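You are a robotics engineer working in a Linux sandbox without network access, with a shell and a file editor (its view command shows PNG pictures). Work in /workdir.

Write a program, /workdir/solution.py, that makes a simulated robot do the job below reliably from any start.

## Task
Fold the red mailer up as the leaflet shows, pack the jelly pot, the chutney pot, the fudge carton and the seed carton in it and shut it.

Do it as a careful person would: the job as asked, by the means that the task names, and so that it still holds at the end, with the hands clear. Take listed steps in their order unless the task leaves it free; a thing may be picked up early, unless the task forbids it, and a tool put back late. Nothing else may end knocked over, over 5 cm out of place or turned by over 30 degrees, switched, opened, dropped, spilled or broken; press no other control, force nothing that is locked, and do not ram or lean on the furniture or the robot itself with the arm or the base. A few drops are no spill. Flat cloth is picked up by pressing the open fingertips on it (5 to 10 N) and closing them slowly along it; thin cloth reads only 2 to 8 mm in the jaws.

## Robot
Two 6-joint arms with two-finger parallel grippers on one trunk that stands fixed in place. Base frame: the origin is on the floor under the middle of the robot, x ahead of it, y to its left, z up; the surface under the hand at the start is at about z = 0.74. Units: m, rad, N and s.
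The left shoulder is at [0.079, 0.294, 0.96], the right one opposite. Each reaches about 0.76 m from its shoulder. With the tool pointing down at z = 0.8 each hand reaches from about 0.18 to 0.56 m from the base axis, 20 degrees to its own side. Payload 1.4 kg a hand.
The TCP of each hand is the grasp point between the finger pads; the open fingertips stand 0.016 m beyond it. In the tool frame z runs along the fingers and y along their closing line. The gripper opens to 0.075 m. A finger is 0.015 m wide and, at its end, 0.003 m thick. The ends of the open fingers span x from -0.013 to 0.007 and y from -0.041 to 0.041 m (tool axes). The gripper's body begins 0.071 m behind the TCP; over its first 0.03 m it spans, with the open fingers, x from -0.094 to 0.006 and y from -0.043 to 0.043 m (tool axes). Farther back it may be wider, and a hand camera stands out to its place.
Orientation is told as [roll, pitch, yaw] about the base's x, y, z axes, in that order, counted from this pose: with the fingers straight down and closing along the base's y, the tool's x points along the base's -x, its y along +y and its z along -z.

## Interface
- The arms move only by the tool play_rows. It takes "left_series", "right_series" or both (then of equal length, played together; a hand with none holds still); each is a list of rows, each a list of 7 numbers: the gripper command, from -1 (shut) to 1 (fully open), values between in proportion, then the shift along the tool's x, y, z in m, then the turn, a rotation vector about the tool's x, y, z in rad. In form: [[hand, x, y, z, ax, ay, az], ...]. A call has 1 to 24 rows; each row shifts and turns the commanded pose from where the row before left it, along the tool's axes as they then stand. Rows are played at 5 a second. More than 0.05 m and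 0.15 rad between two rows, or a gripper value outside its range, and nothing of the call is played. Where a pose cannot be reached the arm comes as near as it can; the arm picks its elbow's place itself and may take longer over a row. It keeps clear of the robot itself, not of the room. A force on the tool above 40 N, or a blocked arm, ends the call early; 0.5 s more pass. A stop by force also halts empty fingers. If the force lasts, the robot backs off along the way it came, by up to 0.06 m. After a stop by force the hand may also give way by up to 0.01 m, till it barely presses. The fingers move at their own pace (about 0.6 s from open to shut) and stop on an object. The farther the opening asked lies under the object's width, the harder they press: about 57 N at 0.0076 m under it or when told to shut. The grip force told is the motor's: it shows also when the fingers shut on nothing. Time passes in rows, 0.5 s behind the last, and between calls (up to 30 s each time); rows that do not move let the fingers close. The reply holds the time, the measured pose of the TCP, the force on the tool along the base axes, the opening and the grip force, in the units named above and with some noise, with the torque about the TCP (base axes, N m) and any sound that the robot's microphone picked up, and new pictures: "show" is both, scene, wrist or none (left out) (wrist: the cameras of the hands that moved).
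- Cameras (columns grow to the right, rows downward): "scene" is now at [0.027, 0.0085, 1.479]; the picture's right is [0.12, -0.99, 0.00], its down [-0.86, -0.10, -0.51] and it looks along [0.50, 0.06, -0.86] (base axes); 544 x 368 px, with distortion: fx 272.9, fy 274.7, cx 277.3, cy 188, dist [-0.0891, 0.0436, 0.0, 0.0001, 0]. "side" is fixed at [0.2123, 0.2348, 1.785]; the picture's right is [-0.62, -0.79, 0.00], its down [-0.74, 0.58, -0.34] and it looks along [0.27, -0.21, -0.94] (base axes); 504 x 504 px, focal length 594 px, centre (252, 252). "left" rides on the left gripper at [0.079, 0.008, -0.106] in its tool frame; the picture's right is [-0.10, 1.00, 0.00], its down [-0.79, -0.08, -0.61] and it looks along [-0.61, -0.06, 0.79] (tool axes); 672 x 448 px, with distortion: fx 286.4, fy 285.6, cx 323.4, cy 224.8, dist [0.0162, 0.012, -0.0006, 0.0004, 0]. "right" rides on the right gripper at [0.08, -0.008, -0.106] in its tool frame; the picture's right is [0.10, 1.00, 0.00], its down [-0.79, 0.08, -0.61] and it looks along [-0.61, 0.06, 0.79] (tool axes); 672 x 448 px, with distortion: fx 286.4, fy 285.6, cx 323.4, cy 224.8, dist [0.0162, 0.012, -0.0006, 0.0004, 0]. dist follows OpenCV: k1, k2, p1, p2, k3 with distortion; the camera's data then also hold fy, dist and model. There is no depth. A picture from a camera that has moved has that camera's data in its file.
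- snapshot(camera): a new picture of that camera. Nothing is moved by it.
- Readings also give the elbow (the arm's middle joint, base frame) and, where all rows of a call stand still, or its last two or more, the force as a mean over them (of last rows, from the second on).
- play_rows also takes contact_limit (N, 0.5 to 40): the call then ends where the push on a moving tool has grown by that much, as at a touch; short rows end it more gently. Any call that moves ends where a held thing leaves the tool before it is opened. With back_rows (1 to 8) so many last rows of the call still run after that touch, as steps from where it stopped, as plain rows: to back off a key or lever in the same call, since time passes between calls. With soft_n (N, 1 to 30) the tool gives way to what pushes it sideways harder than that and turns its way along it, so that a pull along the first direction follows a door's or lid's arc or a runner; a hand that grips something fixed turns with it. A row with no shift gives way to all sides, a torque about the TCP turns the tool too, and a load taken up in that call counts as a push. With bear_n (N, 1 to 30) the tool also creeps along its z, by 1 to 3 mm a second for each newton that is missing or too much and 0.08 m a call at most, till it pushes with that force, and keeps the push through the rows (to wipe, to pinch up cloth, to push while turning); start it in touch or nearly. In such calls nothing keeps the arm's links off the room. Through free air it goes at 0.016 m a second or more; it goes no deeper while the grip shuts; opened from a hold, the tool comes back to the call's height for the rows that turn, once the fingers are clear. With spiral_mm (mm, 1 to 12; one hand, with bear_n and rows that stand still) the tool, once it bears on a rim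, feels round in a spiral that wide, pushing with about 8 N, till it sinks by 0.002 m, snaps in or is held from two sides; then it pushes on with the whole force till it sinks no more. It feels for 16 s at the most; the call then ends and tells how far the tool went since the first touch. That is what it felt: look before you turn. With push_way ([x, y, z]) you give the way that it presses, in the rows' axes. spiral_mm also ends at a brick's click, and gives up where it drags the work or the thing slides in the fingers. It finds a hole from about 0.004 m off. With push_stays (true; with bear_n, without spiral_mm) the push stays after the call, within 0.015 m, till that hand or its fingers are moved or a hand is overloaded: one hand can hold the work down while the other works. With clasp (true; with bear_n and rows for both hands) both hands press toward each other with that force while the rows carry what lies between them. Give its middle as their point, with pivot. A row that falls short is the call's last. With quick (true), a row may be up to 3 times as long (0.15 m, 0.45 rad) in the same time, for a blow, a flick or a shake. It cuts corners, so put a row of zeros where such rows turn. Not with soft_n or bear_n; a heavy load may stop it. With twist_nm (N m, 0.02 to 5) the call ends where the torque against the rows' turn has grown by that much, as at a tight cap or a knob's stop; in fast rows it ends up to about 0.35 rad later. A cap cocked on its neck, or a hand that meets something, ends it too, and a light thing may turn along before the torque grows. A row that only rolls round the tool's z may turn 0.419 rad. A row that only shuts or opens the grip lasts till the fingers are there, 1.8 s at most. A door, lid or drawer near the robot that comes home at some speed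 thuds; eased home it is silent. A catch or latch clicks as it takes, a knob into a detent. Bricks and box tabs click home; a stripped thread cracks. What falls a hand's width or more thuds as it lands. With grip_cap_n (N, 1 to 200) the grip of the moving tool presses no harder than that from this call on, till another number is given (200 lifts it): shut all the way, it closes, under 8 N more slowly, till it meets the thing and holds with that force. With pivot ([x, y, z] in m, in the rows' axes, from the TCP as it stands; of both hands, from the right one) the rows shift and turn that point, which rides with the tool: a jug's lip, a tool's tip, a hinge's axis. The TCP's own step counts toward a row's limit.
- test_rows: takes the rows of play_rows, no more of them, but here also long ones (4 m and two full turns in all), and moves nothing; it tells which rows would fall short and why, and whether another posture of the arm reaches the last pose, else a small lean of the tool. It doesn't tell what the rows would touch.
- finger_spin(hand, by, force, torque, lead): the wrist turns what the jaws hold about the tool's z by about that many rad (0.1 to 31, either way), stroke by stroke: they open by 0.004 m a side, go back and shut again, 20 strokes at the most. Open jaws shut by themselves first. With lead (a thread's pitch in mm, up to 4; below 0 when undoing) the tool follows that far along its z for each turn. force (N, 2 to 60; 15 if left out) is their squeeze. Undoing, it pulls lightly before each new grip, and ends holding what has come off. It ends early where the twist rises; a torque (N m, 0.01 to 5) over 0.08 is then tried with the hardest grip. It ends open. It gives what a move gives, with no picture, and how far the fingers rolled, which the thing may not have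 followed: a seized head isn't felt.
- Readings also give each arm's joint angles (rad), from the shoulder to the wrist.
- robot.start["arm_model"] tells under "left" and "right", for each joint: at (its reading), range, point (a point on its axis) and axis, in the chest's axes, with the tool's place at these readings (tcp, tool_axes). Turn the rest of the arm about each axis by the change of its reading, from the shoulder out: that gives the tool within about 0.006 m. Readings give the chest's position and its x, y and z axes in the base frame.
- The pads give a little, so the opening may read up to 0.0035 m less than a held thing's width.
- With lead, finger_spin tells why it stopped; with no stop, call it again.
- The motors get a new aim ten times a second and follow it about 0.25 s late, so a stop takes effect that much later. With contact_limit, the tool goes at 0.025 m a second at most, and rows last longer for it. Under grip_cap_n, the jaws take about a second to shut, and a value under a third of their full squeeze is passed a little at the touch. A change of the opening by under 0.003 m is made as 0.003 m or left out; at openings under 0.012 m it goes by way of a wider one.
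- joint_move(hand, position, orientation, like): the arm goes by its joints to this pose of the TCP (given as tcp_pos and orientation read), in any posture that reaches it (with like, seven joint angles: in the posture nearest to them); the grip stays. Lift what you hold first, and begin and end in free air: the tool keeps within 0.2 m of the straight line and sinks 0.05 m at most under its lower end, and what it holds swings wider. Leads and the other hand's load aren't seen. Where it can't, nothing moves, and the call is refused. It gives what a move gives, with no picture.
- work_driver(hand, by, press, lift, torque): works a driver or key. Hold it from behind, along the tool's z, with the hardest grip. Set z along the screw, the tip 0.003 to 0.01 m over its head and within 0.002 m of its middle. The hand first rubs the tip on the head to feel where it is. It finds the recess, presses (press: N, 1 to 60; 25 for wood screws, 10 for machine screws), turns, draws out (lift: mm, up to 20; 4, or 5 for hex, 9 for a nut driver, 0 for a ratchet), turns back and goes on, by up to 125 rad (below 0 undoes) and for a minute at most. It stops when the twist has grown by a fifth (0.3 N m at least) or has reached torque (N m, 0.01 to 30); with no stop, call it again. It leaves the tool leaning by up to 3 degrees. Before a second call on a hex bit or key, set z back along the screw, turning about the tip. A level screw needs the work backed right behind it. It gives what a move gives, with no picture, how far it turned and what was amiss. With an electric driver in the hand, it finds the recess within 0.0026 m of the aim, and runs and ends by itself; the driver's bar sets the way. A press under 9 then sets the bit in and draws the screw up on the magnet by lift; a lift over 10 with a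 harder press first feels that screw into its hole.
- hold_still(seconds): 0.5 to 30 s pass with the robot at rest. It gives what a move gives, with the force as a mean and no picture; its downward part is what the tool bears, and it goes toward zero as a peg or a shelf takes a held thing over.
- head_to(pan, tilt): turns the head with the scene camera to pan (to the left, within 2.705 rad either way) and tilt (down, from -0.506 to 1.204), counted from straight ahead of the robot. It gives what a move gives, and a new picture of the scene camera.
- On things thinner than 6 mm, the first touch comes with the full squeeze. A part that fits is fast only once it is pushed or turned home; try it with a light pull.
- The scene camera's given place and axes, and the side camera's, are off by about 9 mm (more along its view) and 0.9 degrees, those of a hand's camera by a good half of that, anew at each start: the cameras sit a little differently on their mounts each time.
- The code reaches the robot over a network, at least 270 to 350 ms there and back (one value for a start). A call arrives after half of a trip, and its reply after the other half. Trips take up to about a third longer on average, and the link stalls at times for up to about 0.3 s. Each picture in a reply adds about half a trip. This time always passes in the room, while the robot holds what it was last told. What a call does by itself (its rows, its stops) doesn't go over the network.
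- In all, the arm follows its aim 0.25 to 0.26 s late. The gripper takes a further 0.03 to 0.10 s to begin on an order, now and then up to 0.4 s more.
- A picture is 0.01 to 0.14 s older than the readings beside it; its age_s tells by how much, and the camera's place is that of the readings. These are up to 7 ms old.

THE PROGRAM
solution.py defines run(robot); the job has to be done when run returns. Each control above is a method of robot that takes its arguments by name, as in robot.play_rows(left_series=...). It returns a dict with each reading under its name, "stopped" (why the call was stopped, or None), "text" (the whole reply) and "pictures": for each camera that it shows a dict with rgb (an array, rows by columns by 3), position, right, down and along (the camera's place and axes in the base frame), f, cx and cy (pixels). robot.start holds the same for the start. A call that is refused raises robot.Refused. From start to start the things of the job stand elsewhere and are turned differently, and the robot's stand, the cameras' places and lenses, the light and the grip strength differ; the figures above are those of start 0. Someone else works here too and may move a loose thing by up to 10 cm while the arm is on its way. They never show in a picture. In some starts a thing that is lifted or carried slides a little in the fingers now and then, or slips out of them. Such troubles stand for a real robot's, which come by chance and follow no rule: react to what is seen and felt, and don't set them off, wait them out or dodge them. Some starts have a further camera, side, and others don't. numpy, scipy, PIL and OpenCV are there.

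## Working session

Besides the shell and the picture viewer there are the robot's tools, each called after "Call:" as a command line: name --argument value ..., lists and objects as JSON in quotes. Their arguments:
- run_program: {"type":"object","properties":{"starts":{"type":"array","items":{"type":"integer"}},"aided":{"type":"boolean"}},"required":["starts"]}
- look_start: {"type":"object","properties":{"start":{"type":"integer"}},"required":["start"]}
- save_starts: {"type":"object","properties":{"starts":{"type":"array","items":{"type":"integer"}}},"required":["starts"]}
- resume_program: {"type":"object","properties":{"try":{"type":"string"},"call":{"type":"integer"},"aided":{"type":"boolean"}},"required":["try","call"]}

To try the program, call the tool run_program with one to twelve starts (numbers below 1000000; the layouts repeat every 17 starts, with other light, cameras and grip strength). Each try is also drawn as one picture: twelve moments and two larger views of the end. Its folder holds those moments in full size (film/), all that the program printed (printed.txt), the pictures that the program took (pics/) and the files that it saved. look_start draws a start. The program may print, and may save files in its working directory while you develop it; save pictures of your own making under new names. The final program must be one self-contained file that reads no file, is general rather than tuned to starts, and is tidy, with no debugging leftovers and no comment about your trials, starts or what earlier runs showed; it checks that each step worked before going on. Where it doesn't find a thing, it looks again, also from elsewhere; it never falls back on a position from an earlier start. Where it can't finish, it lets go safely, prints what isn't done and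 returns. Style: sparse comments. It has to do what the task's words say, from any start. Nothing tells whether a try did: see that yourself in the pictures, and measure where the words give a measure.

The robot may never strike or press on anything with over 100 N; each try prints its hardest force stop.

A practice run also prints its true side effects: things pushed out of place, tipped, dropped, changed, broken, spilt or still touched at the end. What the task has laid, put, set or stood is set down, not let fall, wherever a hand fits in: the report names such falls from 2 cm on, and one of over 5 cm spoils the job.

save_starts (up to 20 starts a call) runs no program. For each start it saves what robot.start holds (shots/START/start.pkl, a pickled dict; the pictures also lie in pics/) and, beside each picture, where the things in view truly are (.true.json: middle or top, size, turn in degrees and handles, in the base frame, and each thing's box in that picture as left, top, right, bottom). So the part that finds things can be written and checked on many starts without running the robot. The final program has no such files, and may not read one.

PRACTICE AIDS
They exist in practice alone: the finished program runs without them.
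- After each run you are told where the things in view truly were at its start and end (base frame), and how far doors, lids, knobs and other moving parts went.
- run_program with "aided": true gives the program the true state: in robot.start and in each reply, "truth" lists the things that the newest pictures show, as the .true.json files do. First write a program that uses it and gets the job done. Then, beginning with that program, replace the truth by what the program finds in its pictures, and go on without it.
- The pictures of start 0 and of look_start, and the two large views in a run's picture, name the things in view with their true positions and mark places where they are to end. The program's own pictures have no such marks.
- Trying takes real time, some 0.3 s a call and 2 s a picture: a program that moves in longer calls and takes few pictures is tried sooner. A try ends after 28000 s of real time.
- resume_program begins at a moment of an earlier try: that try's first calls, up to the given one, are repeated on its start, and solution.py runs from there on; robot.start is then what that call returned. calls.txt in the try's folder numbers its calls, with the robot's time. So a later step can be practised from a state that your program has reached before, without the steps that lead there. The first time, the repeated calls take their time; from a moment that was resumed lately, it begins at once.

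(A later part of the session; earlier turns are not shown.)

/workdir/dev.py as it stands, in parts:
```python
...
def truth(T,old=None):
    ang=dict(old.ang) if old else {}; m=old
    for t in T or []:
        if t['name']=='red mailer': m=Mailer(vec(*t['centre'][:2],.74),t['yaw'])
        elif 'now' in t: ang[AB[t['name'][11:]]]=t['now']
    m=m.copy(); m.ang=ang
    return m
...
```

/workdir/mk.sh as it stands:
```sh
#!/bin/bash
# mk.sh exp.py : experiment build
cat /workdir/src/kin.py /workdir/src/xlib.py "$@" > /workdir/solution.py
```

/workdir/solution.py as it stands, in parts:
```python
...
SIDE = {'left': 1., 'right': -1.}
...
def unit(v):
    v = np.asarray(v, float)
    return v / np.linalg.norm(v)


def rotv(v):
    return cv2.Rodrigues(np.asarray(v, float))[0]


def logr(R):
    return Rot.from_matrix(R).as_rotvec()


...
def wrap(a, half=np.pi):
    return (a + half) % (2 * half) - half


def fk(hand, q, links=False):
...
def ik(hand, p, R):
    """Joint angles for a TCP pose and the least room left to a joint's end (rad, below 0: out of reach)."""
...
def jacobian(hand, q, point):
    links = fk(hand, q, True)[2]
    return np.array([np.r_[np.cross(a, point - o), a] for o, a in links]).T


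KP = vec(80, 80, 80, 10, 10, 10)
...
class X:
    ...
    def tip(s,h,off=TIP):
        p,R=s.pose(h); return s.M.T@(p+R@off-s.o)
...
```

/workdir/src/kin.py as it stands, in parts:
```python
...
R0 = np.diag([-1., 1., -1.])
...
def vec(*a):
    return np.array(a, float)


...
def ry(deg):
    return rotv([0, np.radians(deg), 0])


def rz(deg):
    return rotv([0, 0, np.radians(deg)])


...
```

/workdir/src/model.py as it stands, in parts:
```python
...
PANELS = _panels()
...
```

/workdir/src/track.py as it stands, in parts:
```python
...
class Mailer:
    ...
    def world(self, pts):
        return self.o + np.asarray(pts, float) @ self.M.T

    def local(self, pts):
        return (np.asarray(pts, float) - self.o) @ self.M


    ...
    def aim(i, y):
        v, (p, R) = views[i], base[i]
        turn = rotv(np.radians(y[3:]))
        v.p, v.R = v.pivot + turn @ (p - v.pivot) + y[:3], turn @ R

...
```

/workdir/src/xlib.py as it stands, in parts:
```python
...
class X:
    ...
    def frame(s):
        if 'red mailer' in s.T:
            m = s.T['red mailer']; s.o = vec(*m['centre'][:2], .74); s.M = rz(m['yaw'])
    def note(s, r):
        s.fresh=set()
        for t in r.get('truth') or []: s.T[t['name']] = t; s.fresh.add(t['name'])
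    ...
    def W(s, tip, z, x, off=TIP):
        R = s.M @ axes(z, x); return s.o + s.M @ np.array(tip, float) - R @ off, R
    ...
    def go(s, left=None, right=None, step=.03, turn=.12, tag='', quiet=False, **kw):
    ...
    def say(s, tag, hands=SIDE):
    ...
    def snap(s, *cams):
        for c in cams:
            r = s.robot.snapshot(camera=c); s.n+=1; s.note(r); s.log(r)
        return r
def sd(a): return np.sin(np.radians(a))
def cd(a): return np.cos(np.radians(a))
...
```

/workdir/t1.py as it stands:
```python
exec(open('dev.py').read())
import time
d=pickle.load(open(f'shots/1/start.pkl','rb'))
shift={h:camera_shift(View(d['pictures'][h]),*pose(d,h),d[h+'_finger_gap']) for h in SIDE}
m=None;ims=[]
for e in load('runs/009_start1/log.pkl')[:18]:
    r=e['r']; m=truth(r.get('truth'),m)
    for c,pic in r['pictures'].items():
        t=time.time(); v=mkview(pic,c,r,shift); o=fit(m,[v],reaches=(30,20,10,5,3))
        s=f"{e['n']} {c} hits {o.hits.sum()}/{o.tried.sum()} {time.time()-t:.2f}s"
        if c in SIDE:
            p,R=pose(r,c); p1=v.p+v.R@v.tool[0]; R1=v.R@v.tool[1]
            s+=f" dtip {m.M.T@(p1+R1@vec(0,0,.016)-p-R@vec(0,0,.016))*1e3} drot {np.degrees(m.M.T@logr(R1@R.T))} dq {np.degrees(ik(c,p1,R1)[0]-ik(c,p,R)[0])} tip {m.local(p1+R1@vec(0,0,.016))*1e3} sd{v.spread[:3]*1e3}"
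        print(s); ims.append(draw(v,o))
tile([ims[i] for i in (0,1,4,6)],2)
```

Call:
resume_program --try "runs/018_start9" --call 17 --aided true

```text
start 9: the program ran to its end; ended at 103 s after 17 calls; force stops 0; side effects: gift mailer is still touched; gift mailer right side is still touched; picture: runs/019_start9/film.png
truly, at the start (base frame, m): red mailer middle [0.377, -0.114, 0.741], turned -80.0 degrees; jelly pot middle [0.328, 0.328, 0.756], turned -15.0 degrees; red mailer inside top [0.381, -0.114, 0.743], turned -80.0 degrees; chutney pot middle [0.538, 0.393, 0.756], turned 62.0 degrees; fudge carton middle [0.326, -0.467, 0.75], turned 87.0 degrees; seed carton middle [0.398, -0.538, 0.749], turned -38.0 degrees; red mailer left front ear middle [0.27, -0.005, 0.741], turned to -0.0 degrees (shut 90.0, open 0.0); red mailer left wall top middle [0.349, 0.048, 0.741], turned to 0.0 degrees (shut 90.0, open 0.0); red mailer left inner wall middle [0.343, 0.079, 0.741], turned to 0.0 degrees (shut 90.0, open 0.0); red mailer left outer wall middle [0.354, 0.016, 0.741], turned to -0.0 degrees (shut 90.0, open 0.0); red mailer front wall middle [0.291, -0.13, 0.741], turned to 0.0 degrees (shut 90.0, open 0.0); red mailer left back ear middle [0.441, 0.025, 0.741], turned to 0.0 degrees (shut 90.0, open 0.0); red mailer right front ear middle [0.314, -0.253, 0.741], turned to -0.0 degrees (shut 90.0, open 0.0); red mailer right outer wall middle [0.4, -0.245, 0.741], turned to -0.0 degrees (shut 90.0, open 0.0); red mailer right wall top middle [0.406, -0.277, 0.741], turned to 0.0 degrees (shut 90.0, open 0.0); red mailer right inner wall middle [0.412, -0.308, 0.741], turned to 0.0 degrees (shut 90.0, open 0.0)
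truly, at the end (base frame, m): red mailer middle [0.389, -0.133, 0.741], turned -78.0 degrees; jelly pot middle [0.328, 0.328, 0.756], turned -15.0 degrees; red mailer inside top [0.393, -0.133, 0.743], turned -78.0 degrees; chutney pot middle [0.538, 0.393, 0.756], turned 62.0 degrees; fudge carton middle [0.34, -0.473, 0.75], turned 90.0 degrees; seed carton middle [0.398, -0.538, 0.749], turned -38.0 degrees; red mailer right wall top middle [0.411, -0.236, 0.803], turned to 6.2 degrees (shut 90.0, open 0.0); red mailer right inner wall middle [0.409, -0.226, 0.833], turned to 18.0 degrees (shut 90.0, open 0.0); red mailer right outer wall middle [0.411, -0.235, 0.771], turned to 87.8 degrees (shut 90.0, open 0.0); red mailer front wall middle [0.303, -0.152, 0.741], turned to 0.0 degrees (shut 90.0, open 0.0); red mailer back wall middle [0.475, -0.115, 0.741], turned to 0.0 degrees (shut 90.0, open 0.0); red mailer right back ear middle [0.5, -0.238, 0.742], turned to 0.3 degrees (shut 90.0, open 0.0); red mailer right front ear middle [0.331, -0.275, 0.742], turned to 0.2 degrees (shut 90.0, open 0.0); red mailer left outer wall middle [0.361, -0.004, 0.742], turned to 0.0 degrees (shut 90.0, open 0.0); red mailer left front ear middle [0.277, -0.029, 0.742], turned to 0.0 degrees (shut 90.0, open 0.0); red mailer left back ear middle [0.447, 0.008, 0.742], turned to 0.0 degrees (shut 90.0, open 0.0)
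truly, parts that move: red mailer left front ear turns from 90 (shut) to 0 (open) degrees: -0 at the start, -0 to -0 on the way, 0 at the end; red mailer left wall top turns from 90 (shut) to 0 (open) degrees: 0 at the start, 0 to 0 on the way, -0 at the end; red mailer left inner wall turns from 90 (shut) to 0 (open) degrees: 0 at the start, 0 to 0 on the way, -0 at the end; red mailer left outer wall turns from 90 (shut) to 0 (open) degrees: -0 at the start, -0 to 0.6 on the way, 0 at the end; red mailer front wall turns from 90 (shut) to 0 (open) degrees: 0 at the start, 0 to 0.2 on the way, 0 at the end; red mailer left back ear turns from 90 (shut) to 0 (open) degrees: 0 at the start, 0 to 0 on the way, 0 at the end; red mailer right front ear turns from 90 (shut) to 0 (open) degrees: -0 at the start, -0 to 0.2 on the way, 0.2 at the end; red mailer right outer wall turns from 90 (shut) to 0 (open) degrees: -0 at the start, -0 to 140.8 on the way, 87.8 at the end
#1 start l[-65   5  -4] F[-0.1  0.   0.2] g0 r[256 -19  42] F[ 0.  -0.   0.1] g50 | M[0 0 1] y-78 t0 | riw=18 rwt=6 row=33
#5  l[ 4 13 -9] F[3.4 0.6 5.7] g0 | M[14  3  1] y-78 t0 | riw=18 rwt=6 row=31
  !! reach right (np.float64(-0.6782354064984841), 23) [-0.4801  1.694   0.2403  2.1456  0.7965 -1.0972]
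  >> None ['right hand out of reach, approached as far as the arm can: row 20 (row 20: joint 4 at its end (1 is at the shoulder); short by 0.004 m and 0.052 rad)']
#6  r[260  -2  59] F[-0.1 -0.  -0.3] g0 | M[0 0 1] y-78 t0 | riw=18 rwt=6 row=31
  !! reach right (np.float64(0.019125834531472652), 0) [-0.3796  1.1669  0.851   1.5169  1.0601 -0.6923]
#8 to70 r[126  -2  34] F[1.8 0.3 1.8] g0 | M[0 0 1] y-78 t0 | riw=18 rwt=6 row=58
[57.5, 6.3, 18.1] -> [33.2, 6.3, 18.1]
#10 to100 r[107   2  44] F[1.2 0.3 2.5] g0 | M[0 0 1] y-78 t0 | riw=18 rwt=6 row=88
[87.9, 6.3, 18.1] -> [44.0, 6.3, 18.1]
#12 to125 r[91  2 38] F[1.6 0.3 2.4] g0 | M[0 0 1] y-78 t0 | riw=18 rwt=6 row=110
[109.9, 6.3, 18.1] -> [56.7, 6.3, 18.1]
#14 to150 r[75  2 31] F[1.9 0.1 4.4] g0 | M[0 0 1] y-78 t0 | riw=18 rwt=6 row=134
[134.2, 6.3, 18.0] -> [78.3, 6.2, 18.0]
#16 to175 r[69  2 28] F[ 2.8 -0.4 11.5] g0 | M[0 0 1] y-78 t0 | riw=18 rwt=6 row=141
[140.8, 6.2, 18.0] -> [87.8, 6.2, 18.0]
```

```bash
cd /workdir; tail -2 runs/019_start9/calls.txt; cat > exp/e12.py <<'E'
def run(robot):
    x=X(robot); W=x.W
    x.snap('scene'); x.frame(); x.say('start')
    Xx=(0,-1,0)
    def P(th,r=.045,a=None):
        a=max(10,min(55,110-th)) if a is None else a
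        return W((.103+r*cd(th)+.004*sd(th),0,r*sd(th)-.004*cd(th)),(-sd(a),0,-cd(a)),Xx)
    def ang(): return [x.T['red mailer right '+k]['now'] for k in ('outer wall','wall top','inner wall')]
    def wait(t): x.r=robot.hold_still(seconds=t); x.note(x.r)
    x.go(right=[P(t) for t in range(90,19,-10)]+[P(15,.07)],step=.01); print(ang())
    wait(20); print('20s',ang())
    for th,t in ((100,25),(130,25),(170,25)):
        x.go(right=[P(t) for t in range(20,th+1,10)]+[P(th)]*3,step=.008,turn=.1,tag=f'to{th}'); a=ang()
        wait(t)
        x.go(right=[P(t) for t in range(th,19,-10)]+[P(15,.07)],step=.01,quiet=True)
        b=ang(); wait(10)
        print(a,'->',b,ang())
E
./mk.sh exp/e12.py
```

```text
33 99.1 s play_rows
34 102.5 s play_rows
```

Call:
resume_program --try "runs/019_start9" --call 34 --aided true

```text
start 9: the program ran to its end; ended at 269 s after 16 calls; force stops 0; side effects: gift mailer is still touched; picture: runs/020_start9/film.png
truly, at the start (base frame, m): red mailer middle [0.377, -0.114, 0.741], turned -80.0 degrees; jelly pot middle [0.328, 0.328, 0.756], turned -15.0 degrees; red mailer inside top [0.381, -0.114, 0.743], turned -80.0 degrees; chutney pot middle [0.538, 0.393, 0.756], turned 62.0 degrees; fudge carton middle [0.326, -0.467, 0.75], turned 87.0 degrees; seed carton middle [0.398, -0.538, 0.749], turned -38.0 degrees; red mailer left front ear middle [0.27, -0.005, 0.741], turned to -0.0 degrees (shut 90.0, open 0.0); red mailer left wall top middle [0.349, 0.048, 0.741], turned to 0.0 degrees (shut 90.0, open 0.0); red mailer left inner wall middle [0.343, 0.079, 0.741], turned to 0.0 degrees (shut 90.0, open 0.0); red mailer left outer wall middle [0.354, 0.016, 0.741], turned to -0.0 degrees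 (shut 90.0, open 0.0); red mailer front wall middle [0.291, -0.13, 0.741], turned to 0.0 degrees (shut 90.0, open 0.0); red mailer left back ear middle [0.441, 0.025, 0.741], turned to 0.0 degrees (shut 90.0, open 0.0); red mailer right front ear middle [0.314, -0.253, 0.741], turned to -0.0 degrees (shut 90.0, open 0.0); red mailer right outer wall middle [0.4, -0.245, 0.741], turned to -0.0 degrees (shut 90.0, open 0.0); red mailer right wall top middle [0.406, -0.277, 0.741], turned to 0.0 degrees (shut 90.0, open 0.0); red mailer right inner wall middle [0.412, -0.308, 0.741], turned to 0.0 degrees (shut 90.0, open 0.0)
truly, at the end (base frame, m): red mailer middle [0.389, -0.134, 0.741], turned -78.0 degrees; red mailer inside top [0.393, -0.133, 0.743], turned -78.0 degrees; chutney pot middle [0.538, 0.393, 0.756], turned 62.0 degrees; fudge carton middle [0.34, -0.473, 0.75], turned 90.0 degrees; seed carton middle [0.398, -0.538, 0.749], turned -38.0 degrees; red mailer right outer wall middle [0.412, -0.238, 0.771], turned to 84.1 degrees (shut 90.0, open 0.0); red mailer right wall top middle [0.413, -0.24, 0.803], turned to 6.1 degrees (shut 90.0, open 0.0); red mailer front wall middle [0.304, -0.152, 0.741], turned to 0.0 degrees (shut 90.0, open 0.0); red mailer back wall middle [0.476, -0.115, 0.741], turned to 0.0 degrees (shut 90.0, open 0.0); red mailer right back ear middle [0.501, -0.238, 0.742], turned to 0.2 degrees (shut 90.0, open 0.0); red mailer right inner wall middle [0.411, -0.232, 0.833], turned to 17.9 degrees (shut 90.0, open 0.0); red mailer right front ear middle [0.331, -0.275, 0.742], turned to 0.1 degrees (shut 90.0, open 0.0); red mailer left outer wall middle [0.361, -0.004, 0.742], turned to 0.0 degrees (shut 90.0, open 0.0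); red mailer left front ear middle [0.278, -0.029, 0.742], turned to 0.0 degrees (shut 90.0, open 0.0); red mailer left back ear middle [0.447, 0.008, 0.742], turned to 0.0 degrees (shut 90.0, open 0.0); red mailer left wall top middle [0.354, 0.027, 0.742], turned to -0.0 degrees (shut 90.0, open 0.0)
truly, parts that move: red mailer left front ear turns from 90 (shut) to 0 (open) degrees: -0 at the start, -0 to -0 on the way, 0 at the end; red mailer left wall top turns from 90 (shut) to 0 (open) degrees: 0 at the start, 0 to 0 on the way, -0 at the end; red mailer left inner wall turns from 90 (shut) to 0 (open) degrees: 0 at the start, 0 to 0 on the way, -0 at the end; red mailer left outer wall turns from 90 (shut) to 0 (open) degrees: -0 at the start, -0 to 0.5 on the way, 0 at the end; red mailer front wall turns from 90 (shut) to 0 (open) degrees: 0 at the start, 0 to 0.2 on the way, 0 at the end; red mailer left back ear turns from 90 (shut) to 0 (open) degrees: 0 at the start, 0 to 0 on the way, 0 at the end; red mailer right front ear turns from 90 (shut) to 0 (open) degrees: -0 at the start, -0 to 0.2 on the way, 0.1 at the end; red mailer right outer wall turns from 90 (shut) to 0 (open) degrees: -0 at the start, -0 to 141 on the way, 84.1 at the end
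#1 start l[ -9  10 -10] F[-0.1  0.  -0. ] g0 r[109   1  48] F[-0.  -0.  -0.1] g0 | M[0 0 1] y-78 t0 | rwt=6 riw=18 row=88
#2  r[169   0  15] F[-0.4  0.2  0.2] g0 | M[0 0 1] y-78 t0 | rwt=6 riw=18 row=80
[80.1, 6.2, 18.0]
20s [80.0, 6.2, 18.0]
#3 to100 r[101   0  39] F[0.5 0.2 2.4] g0 | M[1 0 1] y-78 t0 | rwt=6 riw=18 row=96
[96.2, 6.2, 18.0] -> [80.1, 6.2, 18.0] [80.1, 6.2, 18.0]
#5 to130 r[81  1 35] F[0.7 0.2 2.8] g0 | M[1 0 1] y-78 t0 | rwt=6 riw=18 row=125
[125.1, 6.2, 18.0] -> [80.1, 6.2, 18.0] [80.1, 6.2, 18.0]
#8 to170 r[71  1 27] F[ 3.1 -0.3 11.1] g0 | M[1 0 1] y-78 t0 | rwt=6 riw=18 row=141
[140.7, 6.1, 17.9] -> [84.1, 6.1, 17.9] [84.1, 6.1, 17.9]
```

```bash
cd /workdir
cat > exp/e13.py <<'E'
def run(robot):
    x=X(robot); W=x.W
    x.go(left=[W((-.3,0,.2),(0,0,-1),(0,-1,0))],right=[W((.25,0,.2),(0,0,-1),(0,-1,0))],show='scene',quiet=True)
    x.o=vec(0,0,.74); x.M=np.eye(3)
    def P(px,py,z,yaw=0,tilt=0): 
        R=rz(yaw)@ry(-tilt)@R0; return W((px,py,z),R[:,2],R[:,0])
    x.go(right=[P(.38,-.13,.1),P(.38,-.13,.02)],quiet=True)
    x.go(right=[P(.38,-.13,-.01)],step=.008)
    for y in (-.09,-.05,-.01): x.go(right=[P(.38,y,-.01)],step=.01)
    for y in (-.05,-.09): x.go(right=[P(.38,y,-.01)],step=.01)
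    for a in (20,40,60): x.go(right=[P(.38,-.09,-.01,a)],turn=.06)
    for a in (30,0,-30): x.go(right=[P(.38,-.09,-.018,a)],turn=.06)
    for px in (.34,.30,.34,.38,.42): x.go(right=[P(px,-.09,-.01,-30)],step=.01)
    x.go(right=[(*P(.40,-.09,.05,0),-1)],show='scene')
    x.go(right=[P(.40,-.09,.02),P(.40,-.09,-.01)],step=.008)
    for y in (-.05,-.01,-.05,-.09): x.go(right=[P(.40,y,-.01)],step=.01)
E
./mk.sh exp/e13.py
```

```text
(no output)
```

Call:
run_program --starts '[9]' --aided true

```text
start 9: the program ran to its end; ended at 49 s after 25 calls; force stops 0; side effects: gift mailer is still touched; picture: runs/021_start9/film.png
truly, at the start (base frame, m): red mailer middle [0.377, -0.114, 0.741], turned -80.0 degrees; jelly pot middle [0.328, 0.328, 0.756], turned -15.0 degrees; red mailer inside top [0.381, -0.114, 0.743], turned -80.0 degrees; chutney pot middle [0.538, 0.393, 0.756], turned 62.0 degrees; fudge carton middle [0.326, -0.467, 0.75], turned 87.0 degrees; seed carton middle [0.398, -0.538, 0.749], turned -38.0 degrees; red mailer left front ear middle [0.27, -0.005, 0.741], turned to -0.0 degrees (shut 90.0, open 0.0); red mailer left wall top middle [0.349, 0.048, 0.741], turned to 0.0 degrees (shut 90.0, open 0.0); red mailer left inner wall middle [0.343, 0.079, 0.741], turned to 0.0 degrees (shut 90.0, open 0.0); red mailer left outer wall middle [0.354, 0.016, 0.741], turned to -0.0 degrees (shut 90.0, open 0.0); red mailer front wall middle [0.291, -0.13, 0.741], turned to 0.0 degrees (shut 90.0, open 0.0); red mailer left back ear middle [0.441, 0.025, 0.741], turned to 0.0 degrees (shut 90.0, open 0.0); red mailer right front ear middle [0.314, -0.253, 0.741], turned to -0.0 degrees (shut 90.0, open 0.0);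 red mailer right outer wall middle [0.4, -0.245, 0.741], turned to -0.0 degrees (shut 90.0, open 0.0); red mailer right wall top middle [0.406, -0.277, 0.741], turned to 0.0 degrees (shut 90.0, open 0.0); red mailer right inner wall middle [0.412, -0.308, 0.741], turned to 0.0 degrees (shut 90.0, open 0.0)
truly, at the end (base frame, m): red mailer middle [0.364, -0.084, 0.741], turned -78.0 degrees; jelly pot middle [0.328, 0.328, 0.756], turned -15.0 degrees; red mailer inside top [0.368, -0.083, 0.743], turned -78.0 degrees; chutney pot middle [0.538, 0.393, 0.756], turned 62.0 degrees; fudge carton middle [0.326, -0.467, 0.75], turned 87.0 degrees; seed carton middle [0.398, -0.538, 0.749], turned -38.0 degrees; red mailer back wall middle [0.45, -0.065, 0.742], turned to 0.0 degrees (shut 90.0, open 0.0); red mailer left back ear middle [0.422, 0.058, 0.742], turned to 0.2 degrees (shut 90.0, open 0.0); red mailer lid middle [0.535, -0.047, 0.742], turned to -0.0 degrees (shut 90.0, open 0.0); red mailer left outer wall middle [0.336, 0.046, 0.742], turned to 0.1 degrees (shut 90.0, open 0.0); red mailer front wall middle [0.278, -0.102, 0.742], turned to 0.1 degrees (shut 90.0, open 0.0); red mailer right back ear middle [0.475, -0.189, 0.742], turned to 0.2 degrees (shut 90.0, open 0.0); red mailer right outer wall middle [0.392, -0.213, 0.742], turned to 0.0 degrees (shut 90.0, open 0.0); red mailer left wall top middle [0.329, 0.077, 0.742], turned to 0.0 degrees (shut 90.0, open 0.0); red mailer left lid wing middle [0.512, 0.064, 0.742], turned to 0.1 degrees (shut 90.0, open 0.0); red mailer left front ear middle [0.253, 0.021, 0.742], turned to 0.0 degrees (shut 90.0, open 0.0)
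truly, parts that move: red mailer left front ear turns from 90 (shut) to 0 (open) degrees: -0 at the start, -0 to -0 on the way, 0 at the end; red mailer left wall top turns from 90 (shut) to 0 (open) degrees: 0 at the start, 0 to 0 on the way, 0 at the end; red mailer left inner wall turns from 90 (shut) to 0 (open) degrees: 0 at the start, 0 to 0 on the way, 0 at the end; red mailer left outer wall turns from 90 (shut) to 0 (open) degrees: -0 at the start, -0 to 0.1 on the way, 0.1 at the end; red mailer front wall turns from 90 (shut) to 0 (open) degrees: 0 at the start, 0 to 0.1 on the way, 0.1 at the end; red mailer left back ear turns from 90 (shut) to 0 (open) degrees: 0 at the start, 0 to 0.2 on the way, 0.2 at the end; red mailer right front ear turns from 90 (shut) to 0 (open) degrees: -0 at the start, -0 to -0 on the way, 0 at the end; red mailer right outer wall turns from 90 (shut) to 0 (open) degrees: -0 at the start, -0 to 0.1 on the way, 0 at the end
#3  r[ 382 -129    4] F[-0.1 -0.5  5.4] g75 | M[ 377 -114    1] y-80 t0 | 
#4  r[ 383 -101    4] F[ 0.4 -2.4  5.7] g75 | M[ 377 -102    1] y-80 t0 | 
#5  r[384 -60   4] F[ 0.4 -2.2  5.3] g75 | M[376 -83   1] y-80 t0 | 
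#6  r[385 -20   5] F[ 0.6 -2.2  4.8] g75 | M[375 -66   1] y-80 t0 | 
#7  r[387 -26   7] F[-0.2  1.4  7.4] g75 | M[375 -67   1] y-80 t0 | 
#8  r[391 -61   8] F[-0.2  2.7  7.4] g75 | M[377 -89   1] y-79 t0 | 
#9  r[382 -74   7] F[-0.8  2.   6.3] g75 | M[379 -98   1] y-79 t0 | 
#10  r[376 -84   7] F[-1.4  1.   7.3] g75 | M[ 383 -101    1] y-78 t0 | 
#11  r[370 -93   7] F[-2.   0.2  8.4] g75 | M[ 383 -101    1] y-78 t0 | 
#12  r[383 -82   5] F[-0.4  0.   9.9] g75 | M[ 383 -101    1] y-78 t0 | 
#13  r[402 -79   5] F[ 1.5 -1.1 10.1] g75 | M[ 383 -101    1] y-78 t0 | 
#14  r[418 -85   6] F[ 2.5 -3.4 12.1] g75 | M[ 383 -101    1] y-78 t0 | 
#15  r[378 -79   7] F[ 3.  -2.1  9.5] g75 | M[353 -95   2] y-79 t0 | 
#16  r[344 -76   8] F[ 3.5 -2.6 12.2] g75 | M[328 -90   1] y-80 t0 | 
#17  r[346 -78   5] F[-0.1  0.3  5.5] g75 | M[326 -90   1] y-80 t0 | 
#18  r[360 -85   3] F[-2.9  0.7  4.5] g75 | M[335 -95   1] y-79 t0 | 
#19  r[401 -87   2] F[-2.6 -0.   4.7] g75 | M[360 -97   1] y-78 t0 | 
#20  r[399 -91  43] F[-0.1  0.2 -0.3] g0 | M[364 -94   2] y-78 t0 | 
#21  r[403 -88   3] F[ 0.  -0.3  4.3] g0 | M[364 -94   1] y-78 t0 | 
#22  r[402 -64   4] F[ 0.1 -2.3  1.9] g0 | M[363 -83   1] y-78 t0 | 
#23  r[403 -23   5] F[ 0.4 -2.5  3.4] g0 | M[363 -60   2] y-78 t0 | 
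#24  r[406 -28   4] F[-0.2  2.   4.5] g0 | M[363 -60   1] y-78 t0 | 
#25  r[409 -63   3] F[-0.2  3.5  4.1] g0 | M[364 -84   1] y-78 t0 |
```

```bash
cd /workdir
cat > src/motion.py <<'E'


TABLE = .74
TIP = vec(0, 0, .016)
OPEN = .075
UP = vec(0, 0, 1)


def sd(deg):
    return np.sin(np.radians(deg))


def cd(deg):
    return np.cos(np.radians(deg))


def tool(tip, along, camera, at=TIP):
    """The TCP pose that puts the hand's point `at` on tip, with the fingers along and the camera toward camera."""
    z = unit(along)
    x = unit(camera - z * (z @ camera))
    R = np.c_[x, np.cross(z, x), z]
    return tip - R @ at, R


class Trouble(Exception):
    pass


class Arms:
    """Plays ways, lists of (position, axes) or (position, axes, opening), and keeps the commanded poses."""

    def __init__(self, robot):
        self.robot, self.now = robot, robot.start
        self.aim = {h: self.pose(h) for h in SIDE}
        self.gap = {h: min(OPEN, self.opening(h)) for h in SIDE}

    def pose(self, hand):
        return (np.array(self.now[hand + '_tcp_pos'], float),
                Rot.from_euler('xyz', self.now[hand + '_orientation']).as_matrix() @ R0)

    def point(self, hand, at=TIP):
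        p, R = self.pose(hand)
        return p + R @ at

    def joints(self, hand):
        return np.delete(self.now[hand + '_joint angles'], 2)

    def opening(self, hand):
        return self.now[hand + '_finger_gap']

    def _steps(self, ways, step, turn):
        at = {h: (*self.aim[h], self.gap[h]) for h in ways}
        out = {h: [] for h in ways}
        for k in range(max(len(w) for w in ways.values())):
            to = {h: (*w[min(k, len(w) - 1)], at[h][2])[:3] for h, w in ways.items()}
            spin = {h: logr(at[h][1].T @ to[h][1]) for h in ways}
            n = max(max(np.linalg.norm(to[h][0] - at[h][0]) / step, np.linalg.norm(spin[h]) / turn) for h in ways)
            n = max(1, int(np.ceil(n - 1e-6)))
            for h in ways:
                (p, R, _), (p1, R1, gap) = at[h], to[h]
                a, b = p + R @ TIP, p1 + R1 @ TIP
                for f in np.arange(1, n + 1) / n:
                    Rf = R @ rotv(spin[h] * f)
                    out[h].append((a + (b - a) * f - Rf @ TIP, Rf, gap))
            at = to
        return out

    def play(self, ways, step=.04, turn=.14, **options):
        """True if every row was played."""
        steps = self._steps(ways, step, turn)
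        total = len(next(iter(steps.values())))
        for k in range(0, total, 24):
            series = {}
            for h, rows in steps.items():
                series[h + '_series'] = []
                for p, R, gap in rows[k:k + 24]:
                    p0, R0_ = self.aim[h]
                    row = (np.clip(2 * gap / OPEN - 1, -1, 1), *(R0_.T @ (p - p0)), *logr(R0_.T @ R))
                    series[h + '_series'].append([float(a) for a in row])
                    self.aim[h], self.gap[h] = (p, R), gap
            self.now = self.robot.play_rows(**series, **options)
            if self.now['stopped'] or 'out of reach' in self.now['text']:
                self.aim.update({h: self.pose(h) for h in ways})
                return False
        return True

    def move(self, hand, *way, **options):
        return self.play({hand: list(way)}, **options)

    def swing(self, hand, to, start=None):
        """A way to a pose along which the joints turn evenly."""
        q0, q1 = ik(hand, *(start or self.aim[hand])[:2])[0], ik(hand, *to[:2])[0]
        n = int(np.abs(q1 - q0).max() / .13) + 1
        return [(*fk(hand, q0 + (q1 - q0) * i / n), *to[2:]) for i in range(1, n)] + [to]

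    def raised(self, hand, by):
        p, R = self.pose(hand)
        return p + UP * by, R

    def push(self, hand):
        """The force that the fingertips put on things, from how far the joints lag."""
        q = self.joints(hand)
        trust = 1 / vec(.45, 1.2, .6, .07, .07, .05)
        J = jacobian(hand, q, self.point(hand))[:3].T * trust[:, None]
        return np.linalg.lstsq(J, KP * (ik(hand, *self.aim[hand])[0] - q) * trust, rcond=None)[0]
E
cat > src/debug.py <<'E'


import time, pickle
np.set_printoptions(precision=3, suppress=True, linewidth=200)
STD = ('t:', 'left_', 'right_', 'chest', 'head', 'left joints', 'right joints', 'stops so far')
TRUE_NAME = {'front': 'front wall', 'back': 'back wall', 'lid': 'lid', 'tuck': 'tuck flap'}
for _n, _s in (('R', 'right'), ('L', 'left')):
    for _a, _b in (('fear', 'front ear'), ('bear', 'back ear'), ('outer', 'outer wall'), ('top', 'wall top'), ('inner', 'inner wall'), ('wing', 'lid wing')):
        TRUE_NAME[_a + _n] = _s + ' ' + _b


class Spy:
    """Wraps the robot: logs replies and keeps the truth."""
    def __init__(s, robot):
        s._r = robot; s.start = robot.start; s.Refused = robot.Refused; s.T = {}; s.fresh = set(); s.n = 0; s.t = 0
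        s.note(robot.start, 'start')
    def note(s, r, name):
        if r.get('truth') is not None:
            s.fresh = set()
            for t in r['truth']: s.T[t['name']] = t; s.fresh.add(t['name'])
        s.t = r.get('t', s.t)
        with open('log.pkl', 'ab') as f: pickle.dump(dict(n=s.n, call=name, r=dict(r)), f)
    def __getattr__(s, name):
        f = getattr(s._r, name)
        def g(**kw):
            r = f(**kw); s.n += 1; s.note(r, name)
            if name in ('play_rows', 'hold_still'):
                extra = [l[:150] for l in r['text'].split('\n') if l and not l.startswith(STD)]
                if extra: print(f'  >>#{s.n}', extra)
            return r
        return g
    def ang(s):
        return {k: s.T['red mailer ' + v]['now'] for k, v in TRUE_NAME.items() if 'red mailer ' + v in s.T}
    def place(s):
        m = s.T['red mailer']; return vec(*m['centre'][:2], TABLE), m['yaw']
    def angles(s):
        return ' '.join(f"{k}={a:.0f}{'' if 'red mailer ' + TRUE_NAME[k] in s.fresh else '?'}" for k, a in s.ang().items() if abs(a) > .6)


def say(job, tag='', hands=SIDE, at=TIP):
    s, a, m = job.robot, job.arms, job.box
    o = f'#{s.n} {tag} '
    for h in hands:
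        o += f"{h[0]}{np.round(m.local(a.point(h, at)) * 1e3).astype(int)} F{np.round(m.R.T @ a.push(h), 1)} g{a.opening(h) * 1e3:.0f} "
    if 'red mailer' in s.T:
        t = s.T['red mailer']
        o += f"| M{np.round(m.local(vec(*t['centre'])) * 1e3).astype(int)} y{wrap(t['yaw'] - m.yaw, 180):.0f} t{t['tilt']} | {s.angles()}"
    print(o)
E
sed -n 75,200p src/track.py
```

```text
        Q = Q[Q[:, 2] > .02]
        if len(Q) > 2:
            cv2.fillConvexPoly(mask, cv2.convexHull(np.clip(view.pixels(Q), -3000, 3000).astype(np.int32)), 1)
    return cv2.dilate(mask, np.ones((2 * grow + 1,) * 2, np.uint8)) > 0


class Mailer:
    def __init__(self, o, yaw, ang=None):
        self.o, self.yaw, self.ang = np.array(o, float), float(yaw), dict(ang or {})

    @property
    def M(self):
        return rz(self.yaw)

    def copy(self):
        return Mailer(self.o, self.yaw, self.ang)

    def world(self, pts):
        return self.o + np.asarray(pts, float) @ self.M.T

    def local(self, pts):
        return (np.asarray(pts, float) - self.o) @ self.M


def place(F, panel, flat):
    R, t = np.array([F[n][0] for n in NAMES]), np.array([F[n][1] for n in NAMES])
    return np.einsum('nij,nj->ni', R[panel], flat) + t[panel]


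def match_edges(view, m, reach, skip=()):
    """Looks for the end of the red across each visible cut edge."""
    F, eye = frames(m.ang), m.local(view.p)
    up = np.array([(F[n][0].T @ (eye - F[n][1]))[2] > CARD / 2 for n in NAMES])
    flat = np.c_[EDGE_AT, CARD * up[EDGE_PANEL]]
    P = place(F, EDGE_PANEL, flat)
    px = view.project(m.world(P))
    across = view.project(m.world(place(F, EDGE_PANEL, flat + .003 * np.c_[EDGE_OUT, 0 * flat[:, 0]]))) - px
    along = view.project(m.world(place(F, EDGE_PANEL, flat + .003 * np.c_[-EDGE_OUT[:, 1], EDGE_OUT[:, 0], 0 * flat[:, 0]]))) - px
    n = np.c_[along[:, 1], -along[:, 0]] / (np.linalg.norm(along, axis=1, keepdims=True) + 1e-9)
    width = (n * across).sum(1)
    n *= np.sign(width)[:, None]
    ok = view.sees(px, 5) & (np.abs(width) > .12 * np.linalg.norm(along, axis=1))
    ok &= ((m.world(P) - view.p) @ view.R[:, 2] > .04) & ~np.isin(EDGE_PANEL, [NAMES.index(k) for k in skip])
    idx = np.flatnonzero(ok)
    idx = idx[~view.blind[px[idx, 1].astype(int), px[idx, 0].astype(int)]]
    idx = idx[~hidden(F, eye, P[idx], EDGE_PANEL[idx])]
    if not len(idx):
        return None
    px, n = px[idx], n[idx]
    s = np.arange(-reach - 4, reach + 4.1, .5)
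    line = px[:, None] + s[:, None] * n[:, None]
    col = view.sample(line)
    red = np.clip((redness(col) - view.red_from) / .25 + .5, 0, 1)
    run = np.cumsum(red, 1)
    i = np.arange(8, len(s) - 8)
    score = (run[:, i - 1] - run[:, i - 7]) / 6 - (run[:, i + 3] - run[:, i]) / 3
    best = (score * np.exp(-.25 * (s[i] / max(reach, 3)) ** 2)).argmax(1)
    k, j = np.arange(len(idx)), i[best]
    a, b = col[k, j - 5], col[k, j + 4]
    mix = ((col[k[:, None], j[:, None] + np.arange(-5, 5)] - b[:, None]) * (a - b)[:, None]).sum(2)
    mix = np.clip(mix / (((a - b) ** 2).sum(1)[:, None] + 1e-6), 0, 1)
    found = px + (s[j] - 2.75 + .5 * mix.sum(1))[:, None] * n
    good = (score[k, best] > .5) & view.sees(found)
    at = np.clip(found, 0, [view.w - 1, view.h - 1]).astype(int)
    good &= ~view.blind[at[:, 1], at[:, 0]]
    return dict(panel=EDGE_PANEL[idx][good], flat=flat[idx][good], px=found[good], n=n[good], tried=EDGE_PANEL[idx])


def fit(m, views, pose_sd=None, ang_sd=None, reaches=(14, 8, 4, 3), skip=()):
    """Fits the mailer (pose_sd: m, deg; ang_sd: deg by hinge) and each view's pose (view.sd: m, deg) to the edges."""
    m0, ang_sd = m.copy(), ang_sd or {}
    hinges = list(ang_sd)
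    own = [pose_sd[0], pose_sd[0], pose_sd[1]] if pose_sd else [1e-6] * 3
    sd = np.array(own + [ang_sd[k] for k in hinges] + [x for v in views for x in [v.sd[0]] * 3 + [v.sd[1]] * 3])
    n0 = 3 + len(hinges)
    base = [(v.p.copy(), v.R.copy()) for v in views]

    def mailer(x):
        return Mailer(m0.o + [x[0], x[1], 0], m0.yaw + x[2],
                      {**m0.ang, **{k: m0.ang.get(k, 0.) + d for k, d in zip(hinges, x[3:n0])}})

    def aim(i, y):
        v, (p, R) = views[i], base[i]
        turn = rotv(np.radians(y[3:]))
        v.p, v.R = v.pivot + turn @ (p - v.pivot) + y[:3], turn @ R

    def points(x, ms):
        mm = mailer(x)
        F = frames(mm.ang)
        return [None if e is None else mm.world(place(F, e['panel'], e['flat'])) for e in ms]

    def miss(v, e, P):
        return ((v.project(P) - e['px']) * e['n']).sum(1)

    x, H, ms = np.zeros(len(sd)), np.diag(1 / sd ** 2), []
    for reach in reaches:
        ms = [match_edges(v, mailer(x), reach, skip) for v in views]
        ms = [e if e is not None and len(e['px']) else None for e in ms]
        for scale in (reach / 2, reach / 4, max(reach / 8, .6)):
            H, g = np.diag(1 / sd ** 2), x / sd ** 2
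            P = points(x, ms)
            moved = [points(x + np.eye(len(x))[k] * sd[k] * 1e-3, ms) for k in range(n0)]
            for i, (v, e) in enumerate(zip(views, ms)):
                if e is None:
                    continue
                at = np.arange(n0 + 6 * i, n0 + 6 * i + 6)
                r = miss(v, e, P[i])
                J = [miss(v, e, q[i]) - r for q in moved]
                for k in at:
                    aim(i, (x + np.eye(len(x))[k] * sd[k] * 1e-3)[at])
                    J.append(miss(v, e, P[i]) - r)
                at = np.r_[np.arange(n0), at]
                J = np.array(J).T / (sd[at] * 1e-3)
                w = 1 / (1 + (r / scale) ** 2) ** 2 / max(scale, 1.5) ** 2
                H[np.ix_(at, at)] += J.T @ (J * w[:, None])
                g[at] += J.T @ (r * w)
                e['miss'] = r
            x = x - np.linalg.solve(H, g)
            for i in range(len(views)):
                aim(i, x[n0 + 6 * i:n0 + 6 * i + 6])
    out = mailer(x)
    spread = np.sqrt(np.diag(np.linalg.inv(H)))
    out.spread = dict(zip(['x', 'y', 'yaw'] + hinges, spread))
    out.hits, out.tried = np.zeros(len(NAMES)), np.zeros(len(NAMES))
    for i, (v, e) in enumerate(zip(views, ms)):
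        v.match, v.spread = e, spread[n0 + 6 * i:n0 + 6 * i + 6]
```

```bash
cd /workdir; sed -i 's/def M(self)/def R(self)/; s/self\.M\b/self.R/g' src/track.py; grep -n "\.M\b" dev.py t1.py src/track.py | head
cat > src/job.py <<'E'


BACK = vec(-1, 0, 0)
OTHER = {'left': 'right', 'right': 'left'}


def _blank_depth(cell=.002):
    mask = np.zeros((260, 260), np.uint8)
    for _, _, _, poly in PANELS.values():
        cv2.fillPoly(mask, [np.round((poly + (.26, .16)) / cell).astype(np.int32)], 1)
    return cv2.distanceTransform(mask, cv2.DIST_L2, 5) * cell


DEPTH = _blank_depth()


def depth_on_blank(uv):
    i = np.clip(np.round((uv[..., :2] + (.26, .16)) / .002).astype(int), 0, 259)
    return DEPTH[i[..., 1], i[..., 0]]


def rest(hand):
    return tool(vec(.3, .33 * SIDE[hand], TABLE + .2), -UP, BACK)


def pressing(hand, tip):
    out = vec(tip[0] - .06, tip[1] - .3 * SIDE[hand], 0)
    far = np.clip((np.linalg.norm(out) - .4) / .15, 0, 1)
    return tool(tip, vec(0, -.25 * SIDE[hand], -1) + .5 * far * unit(out), BACK)


class Job:
    def __init__(self, robot):
        self.robot, self.arms = robot, Arms(robot)
        self.box = None
        self.near_edge = .25

    def pose(self, tip, along, camera, at=TIP):
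        """A hand pose given in the mailer's frame."""
        m = self.box
        return tool(m.world(tip), m.R @ np.asarray(along, float), m.R @ np.asarray(camera, float), at)

    def clear(self, *hands, lift=.06):
        a = self.arms
        ways = {h: [a.raised(h, lift)] for h in hands}
        a.play({h: w + a.swing(h, rest(h), w[0]) for h, w in ways.items()})

    def strokes(self, shift, turn):
        """Two fingertip paths that drag the blank by shift and turn; the tips slip, so they go twice as far."""
        m, n = self.box, 6
        grid = np.array([(u, v, 0) for u in np.arange(-.21, .22, .02) for v in np.arange(-.1, .28, .02)])
        path = [m.world(grid[depth_on_blank(grid) > .012])]
        ok = np.ones(len(path[0]), bool)
        for i in range(n):
            o = m.o + shift * i / n
            path.append((path[-1] - o) @ rz(2 * turn / n).T + o + 2 * shift / n)
            after = Mailer(m.o + shift * (i + 1) / n, m.yaw + turn * (i + 1) / n)
            ok &= (depth_on_blank(after.local(path[-1])) > .015) & (path[-1][:, 0] > self.near_edge + .02)
        path = np.array(path)[:, ok & (path[0][:, 0] > self.near_edge + .02)]
        path = path[:, np.linalg.norm(path[-1] - path[0], axis=1) < .2]
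        can = {h: path[:, [all(ik(h, *pressing(h, p + UP * z))[1] > .08 for p in path[::3, k] for z in (0, .06))
                           for k in range(path.shape[1])]] for h in SIDE}
        if not can['left'].size or not can['right'].size:
            return None
        d = can['left'][:, :, None] - can['right'][:, None]
        apart = np.linalg.norm(d, axis=3).min(0)
        centre = np.linalg.norm((can['left'][0, :, None] + can['right'][0, None]) / 2 - m.world((0, .05, 0)), axis=2)
        score = np.where((d[..., 1].min(0) > .12) & (apart > .17), np.minimum(apart, .26) - .5 * centre, -1)
        i, j = np.unravel_index(score.argmax(), score.shape)
        return None if score[i, j] < 0 else {'left': can['left'][:, i], 'right': can['right'][:, j]}

    def drag(self, o, yaw):
        a = self.arms
        for _ in range(12):
            self.look()
            shift, turn = o - self.box.o, wrap(yaw - self.box.yaw, 180)
            if np.linalg.norm(shift) < .012 and abs(turn) < 4:
                return
            for part in (1, .75, .55, .4, .3, .2, .12):
                paths = self.strokes(shift * part, turn * part)
                if paths:
                    break
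            else:
                raise Trouble('no way to drag the blank')
            a.play({h: a.swing(h, (*pressing(h, p[0] + UP * .05), 0)) for h, p in paths.items()})
            ways = {}
            for h, p in paths.items():
                end = p[-1] + .012 * unit(p[-1] - p[-2])
                ways[h] = [pressing(h, q - UP * .009) for q in (*p[:-1], end)] + [pressing(h, p[-1] + UP * .05)]
            a.play(ways, step=.015)
            print('drag', part, shift * part, turn * part, {h: p[[0, -1], :2].ravel() for h, p in paths.items()})
        raise Trouble('the blank does not come into place')
E
cat > mk2.sh <<'E'
#!/bin/bash
cd /workdir/src; cat kin.py model.py track.py motion.py job.py debug.py ../"$1" > ../solution.py; cd ..; python3 -m py_compile solution.py
E
chmod +x mk2.sh
cat > exp/x1.py <<'E'


class T(Job):
    def look(s):
        s.robot.snapshot(camera='scene'); s.box = Mailer(*s.robot.place()); print('look', s.box.o, s.box.yaw, s.robot.t)
def run(robot):
    j = T(Spy(robot)); a = j.arms
    j.clear('left', 'right', lift=0)
    j.drag(vec(.40, .02, TABLE), -180)
    j.clear('left', 'right', lift=0.03); j.look()
E
./mk2.sh exp/x1.py
```

```text
t1.py:13:            s+=f" dtip {m.M.T@(p1+R1@vec(0,0,.016)-p-R@vec(0,0,.016))*1e3} drot {np.degrees(m.M.T@logr(R1@R.T))} dq {np.degrees(ik(c,p1,R1)[0]-ik(c,p,R)[0])} tip {m.local(p1+R1@vec(0,0,.016))*1e3} sd{v.spread[:3]*1e3}"
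```

Call:
run_program --starts '[9]' --aided true

```text
start 9: the program ran to its end; ended at 45 s after 18 calls; force stops 0; side effects: none; picture: runs/022_start9/film.png
truly, at the start (base frame, m): red mailer middle [0.377, -0.114, 0.741], turned -80.0 degrees; jelly pot middle [0.328, 0.328, 0.756], turned -15.0 degrees; red mailer inside top [0.381, -0.114, 0.743], turned -80.0 degrees; chutney pot middle [0.538, 0.393, 0.756], turned 62.0 degrees; fudge carton middle [0.326, -0.467, 0.75], turned 87.0 degrees; seed carton middle [0.398, -0.538, 0.749], turned -38.0 degrees; red mailer left front ear middle [0.27, -0.005, 0.741], turned to -0.0 degrees (shut 90.0, open 0.0); red mailer left wall top middle [0.349, 0.048, 0.741], turned to 0.0 degrees (shut 90.0, open 0.0); red mailer left inner wall middle [0.343, 0.079, 0.741], turned to 0.0 degrees (shut 90.0, open 0.0); red mailer left outer wall middle [0.354, 0.016, 0.741], turned to -0.0 degrees (shut 90.0, open 0.0); red mailer front wall middle [0.291, -0.13, 0.741], turned to 0.0 degrees (shut 90.0, open 0.0); red mailer left back ear middle [0.441, 0.025, 0.741], turned to 0.0 degrees (shut 90.0, open 0.0); red mailer right front ear middle [0.314, -0.253, 0.741], turned to -0.0 degrees (shut 90.0, open 0.0); red mailer right outer wall middle [0.4, -0.245, 0.741], turned to -0.0 degrees (shut 90.0, open 0.0); red mailer right wall top middle [0.406, -0.277, 0.741], turned to 0.0 degrees (shut 90.0, open 0.0); red mailer right inner wall middle [0.412, -0.308, 0.741], turned to 0.0 degrees (shut 90.0, open 0.0)
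truly, at the end (base frame, m): red mailer middle [0.392, 0.017, 0.742], turned -177.0 degrees; jelly pot middle [0.328, 0.328, 0.756], turned -15.0 degrees; red mailer inside top [0.392, 0.013, 0.743], turned -177.0 degrees; chutney pot middle [0.538, 0.393, 0.756], turned 62.0 degrees; fudge carton middle [0.326, -0.467, 0.75], turned 87.0 degrees; seed carton middle [0.398, -0.538, 0.749], turned -38.0 degrees; red mailer tuck flap middle [0.405, -0.24, 0.742], turned to 0.3 degrees (shut 90.0, open 0.0); red mailer right lid wing middle [0.288, -0.164, 0.742], turned to 0.1 degrees (shut 90.0, open 0.0); red mailer lid middle [0.401, -0.157, 0.742], turned to -0.0 degrees (shut 90.0, open 0.0); red mailer right front ear middle [0.262, 0.097, 0.742], turned to 0.1 degrees (shut 90.0, open 0.0); red mailer front wall middle [0.387, 0.105, 0.742], turned to 0.1 degrees (shut 90.0, open 0.0); red mailer right back ear middle [0.271, -0.076, 0.742], turned to 0.3 degrees (shut 90.0, open 0.0); red mailer back wall middle [0.396, -0.071, 0.742], turned to -0.0 degrees (shut 90.0, open 0.0); red mailer left lid wing middle [0.514, -0.152, 0.742], turned to 0.4 degrees (shut 90.0, open 0.0); red mailer left front ear middle [0.513, 0.11, 0.742], turned to 0.1 degrees (shut 90.0, open 0.0); red mailer right outer wall middle [0.26, 0.01, 0.742], turned to 0.0 degrees (shut 90.0, open 0.0)
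truly, parts that move: red mailer left front ear turns from 90 (shut) to 0 (open) degrees: -0 at the start, -0 to 0.1 on the way, 0.1 at the end; red mailer left wall top turns from 90 (shut) to 0 (open) degrees: 0 at the start, 0 to 0.2 on the way, 0.2 at the end; red mailer left inner wall turns from 90 (shut) to 0 (open) degrees: 0 at the start, 0 to 0 on the way, 0 at the end; red mailer left outer wall turns from 90 (shut) to 0 (open) degrees: -0 at the start, -0 to -0 on the way, -0 at the end; red mailer front wall turns from 90 (shut) to 0 (open) degrees: 0 at the start, 0 to 0.1 on the way, 0.1 at the end; red mailer left back ear turns from 90 (shut) to 0 (open) degrees: 0 at the start, 0 to 0.4 on the way, 0.4 at the end; red mailer right front ear turns from 90 (shut) to 0 (open) degrees: -0 at the start, -0 to 0.1 on the way, 0.1 at the end; red mailer right outer wall turns from 90 (shut) to 0 (open) degrees: -0 at the start, -0 to -0 on the way, 0 at the end
look [ 0.377 -0.114  0.74 ] -80.0 3.3
drag 0.4 [0.009 0.054 0.   ] -40.0 {'left': array([ 0.358, -0.006,  0.524,  0.014]), 'right': array([ 0.498, -0.225,  0.333, -0.162])}
look [ 0.373 -0.022  0.74 ] -125.0 15.2
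drag 1 [0.027 0.042 0.   ] -55.0 {'left': array([0.33 , 0.021, 0.497, 0.055]), 'right': array([ 0.51 , -0.106,  0.317, -0.071])}
look [0.365 0.043 0.74 ] -165.0 25.9
drag 1 [ 0.035 -0.023  0.   ] -15.0 {'left': array([0.451, 0.149, 0.556, 0.039]), 'right': array([ 0.305, -0.159,  0.276, -0.155])}
look [0.379 0.043 0.74 ] -174.0 33.7
drag 1 [ 0.021 -0.023  0.   ] -6.0 {'left': array([0.44 , 0.13 , 0.497, 0.068]), 'right': array([ 0.328, -0.143,  0.33 , -0.176])}
look [0.392 0.017 0.74 ] -177.0 40.7
look [0.392 0.017 0.74 ] -177.0 44.6
```

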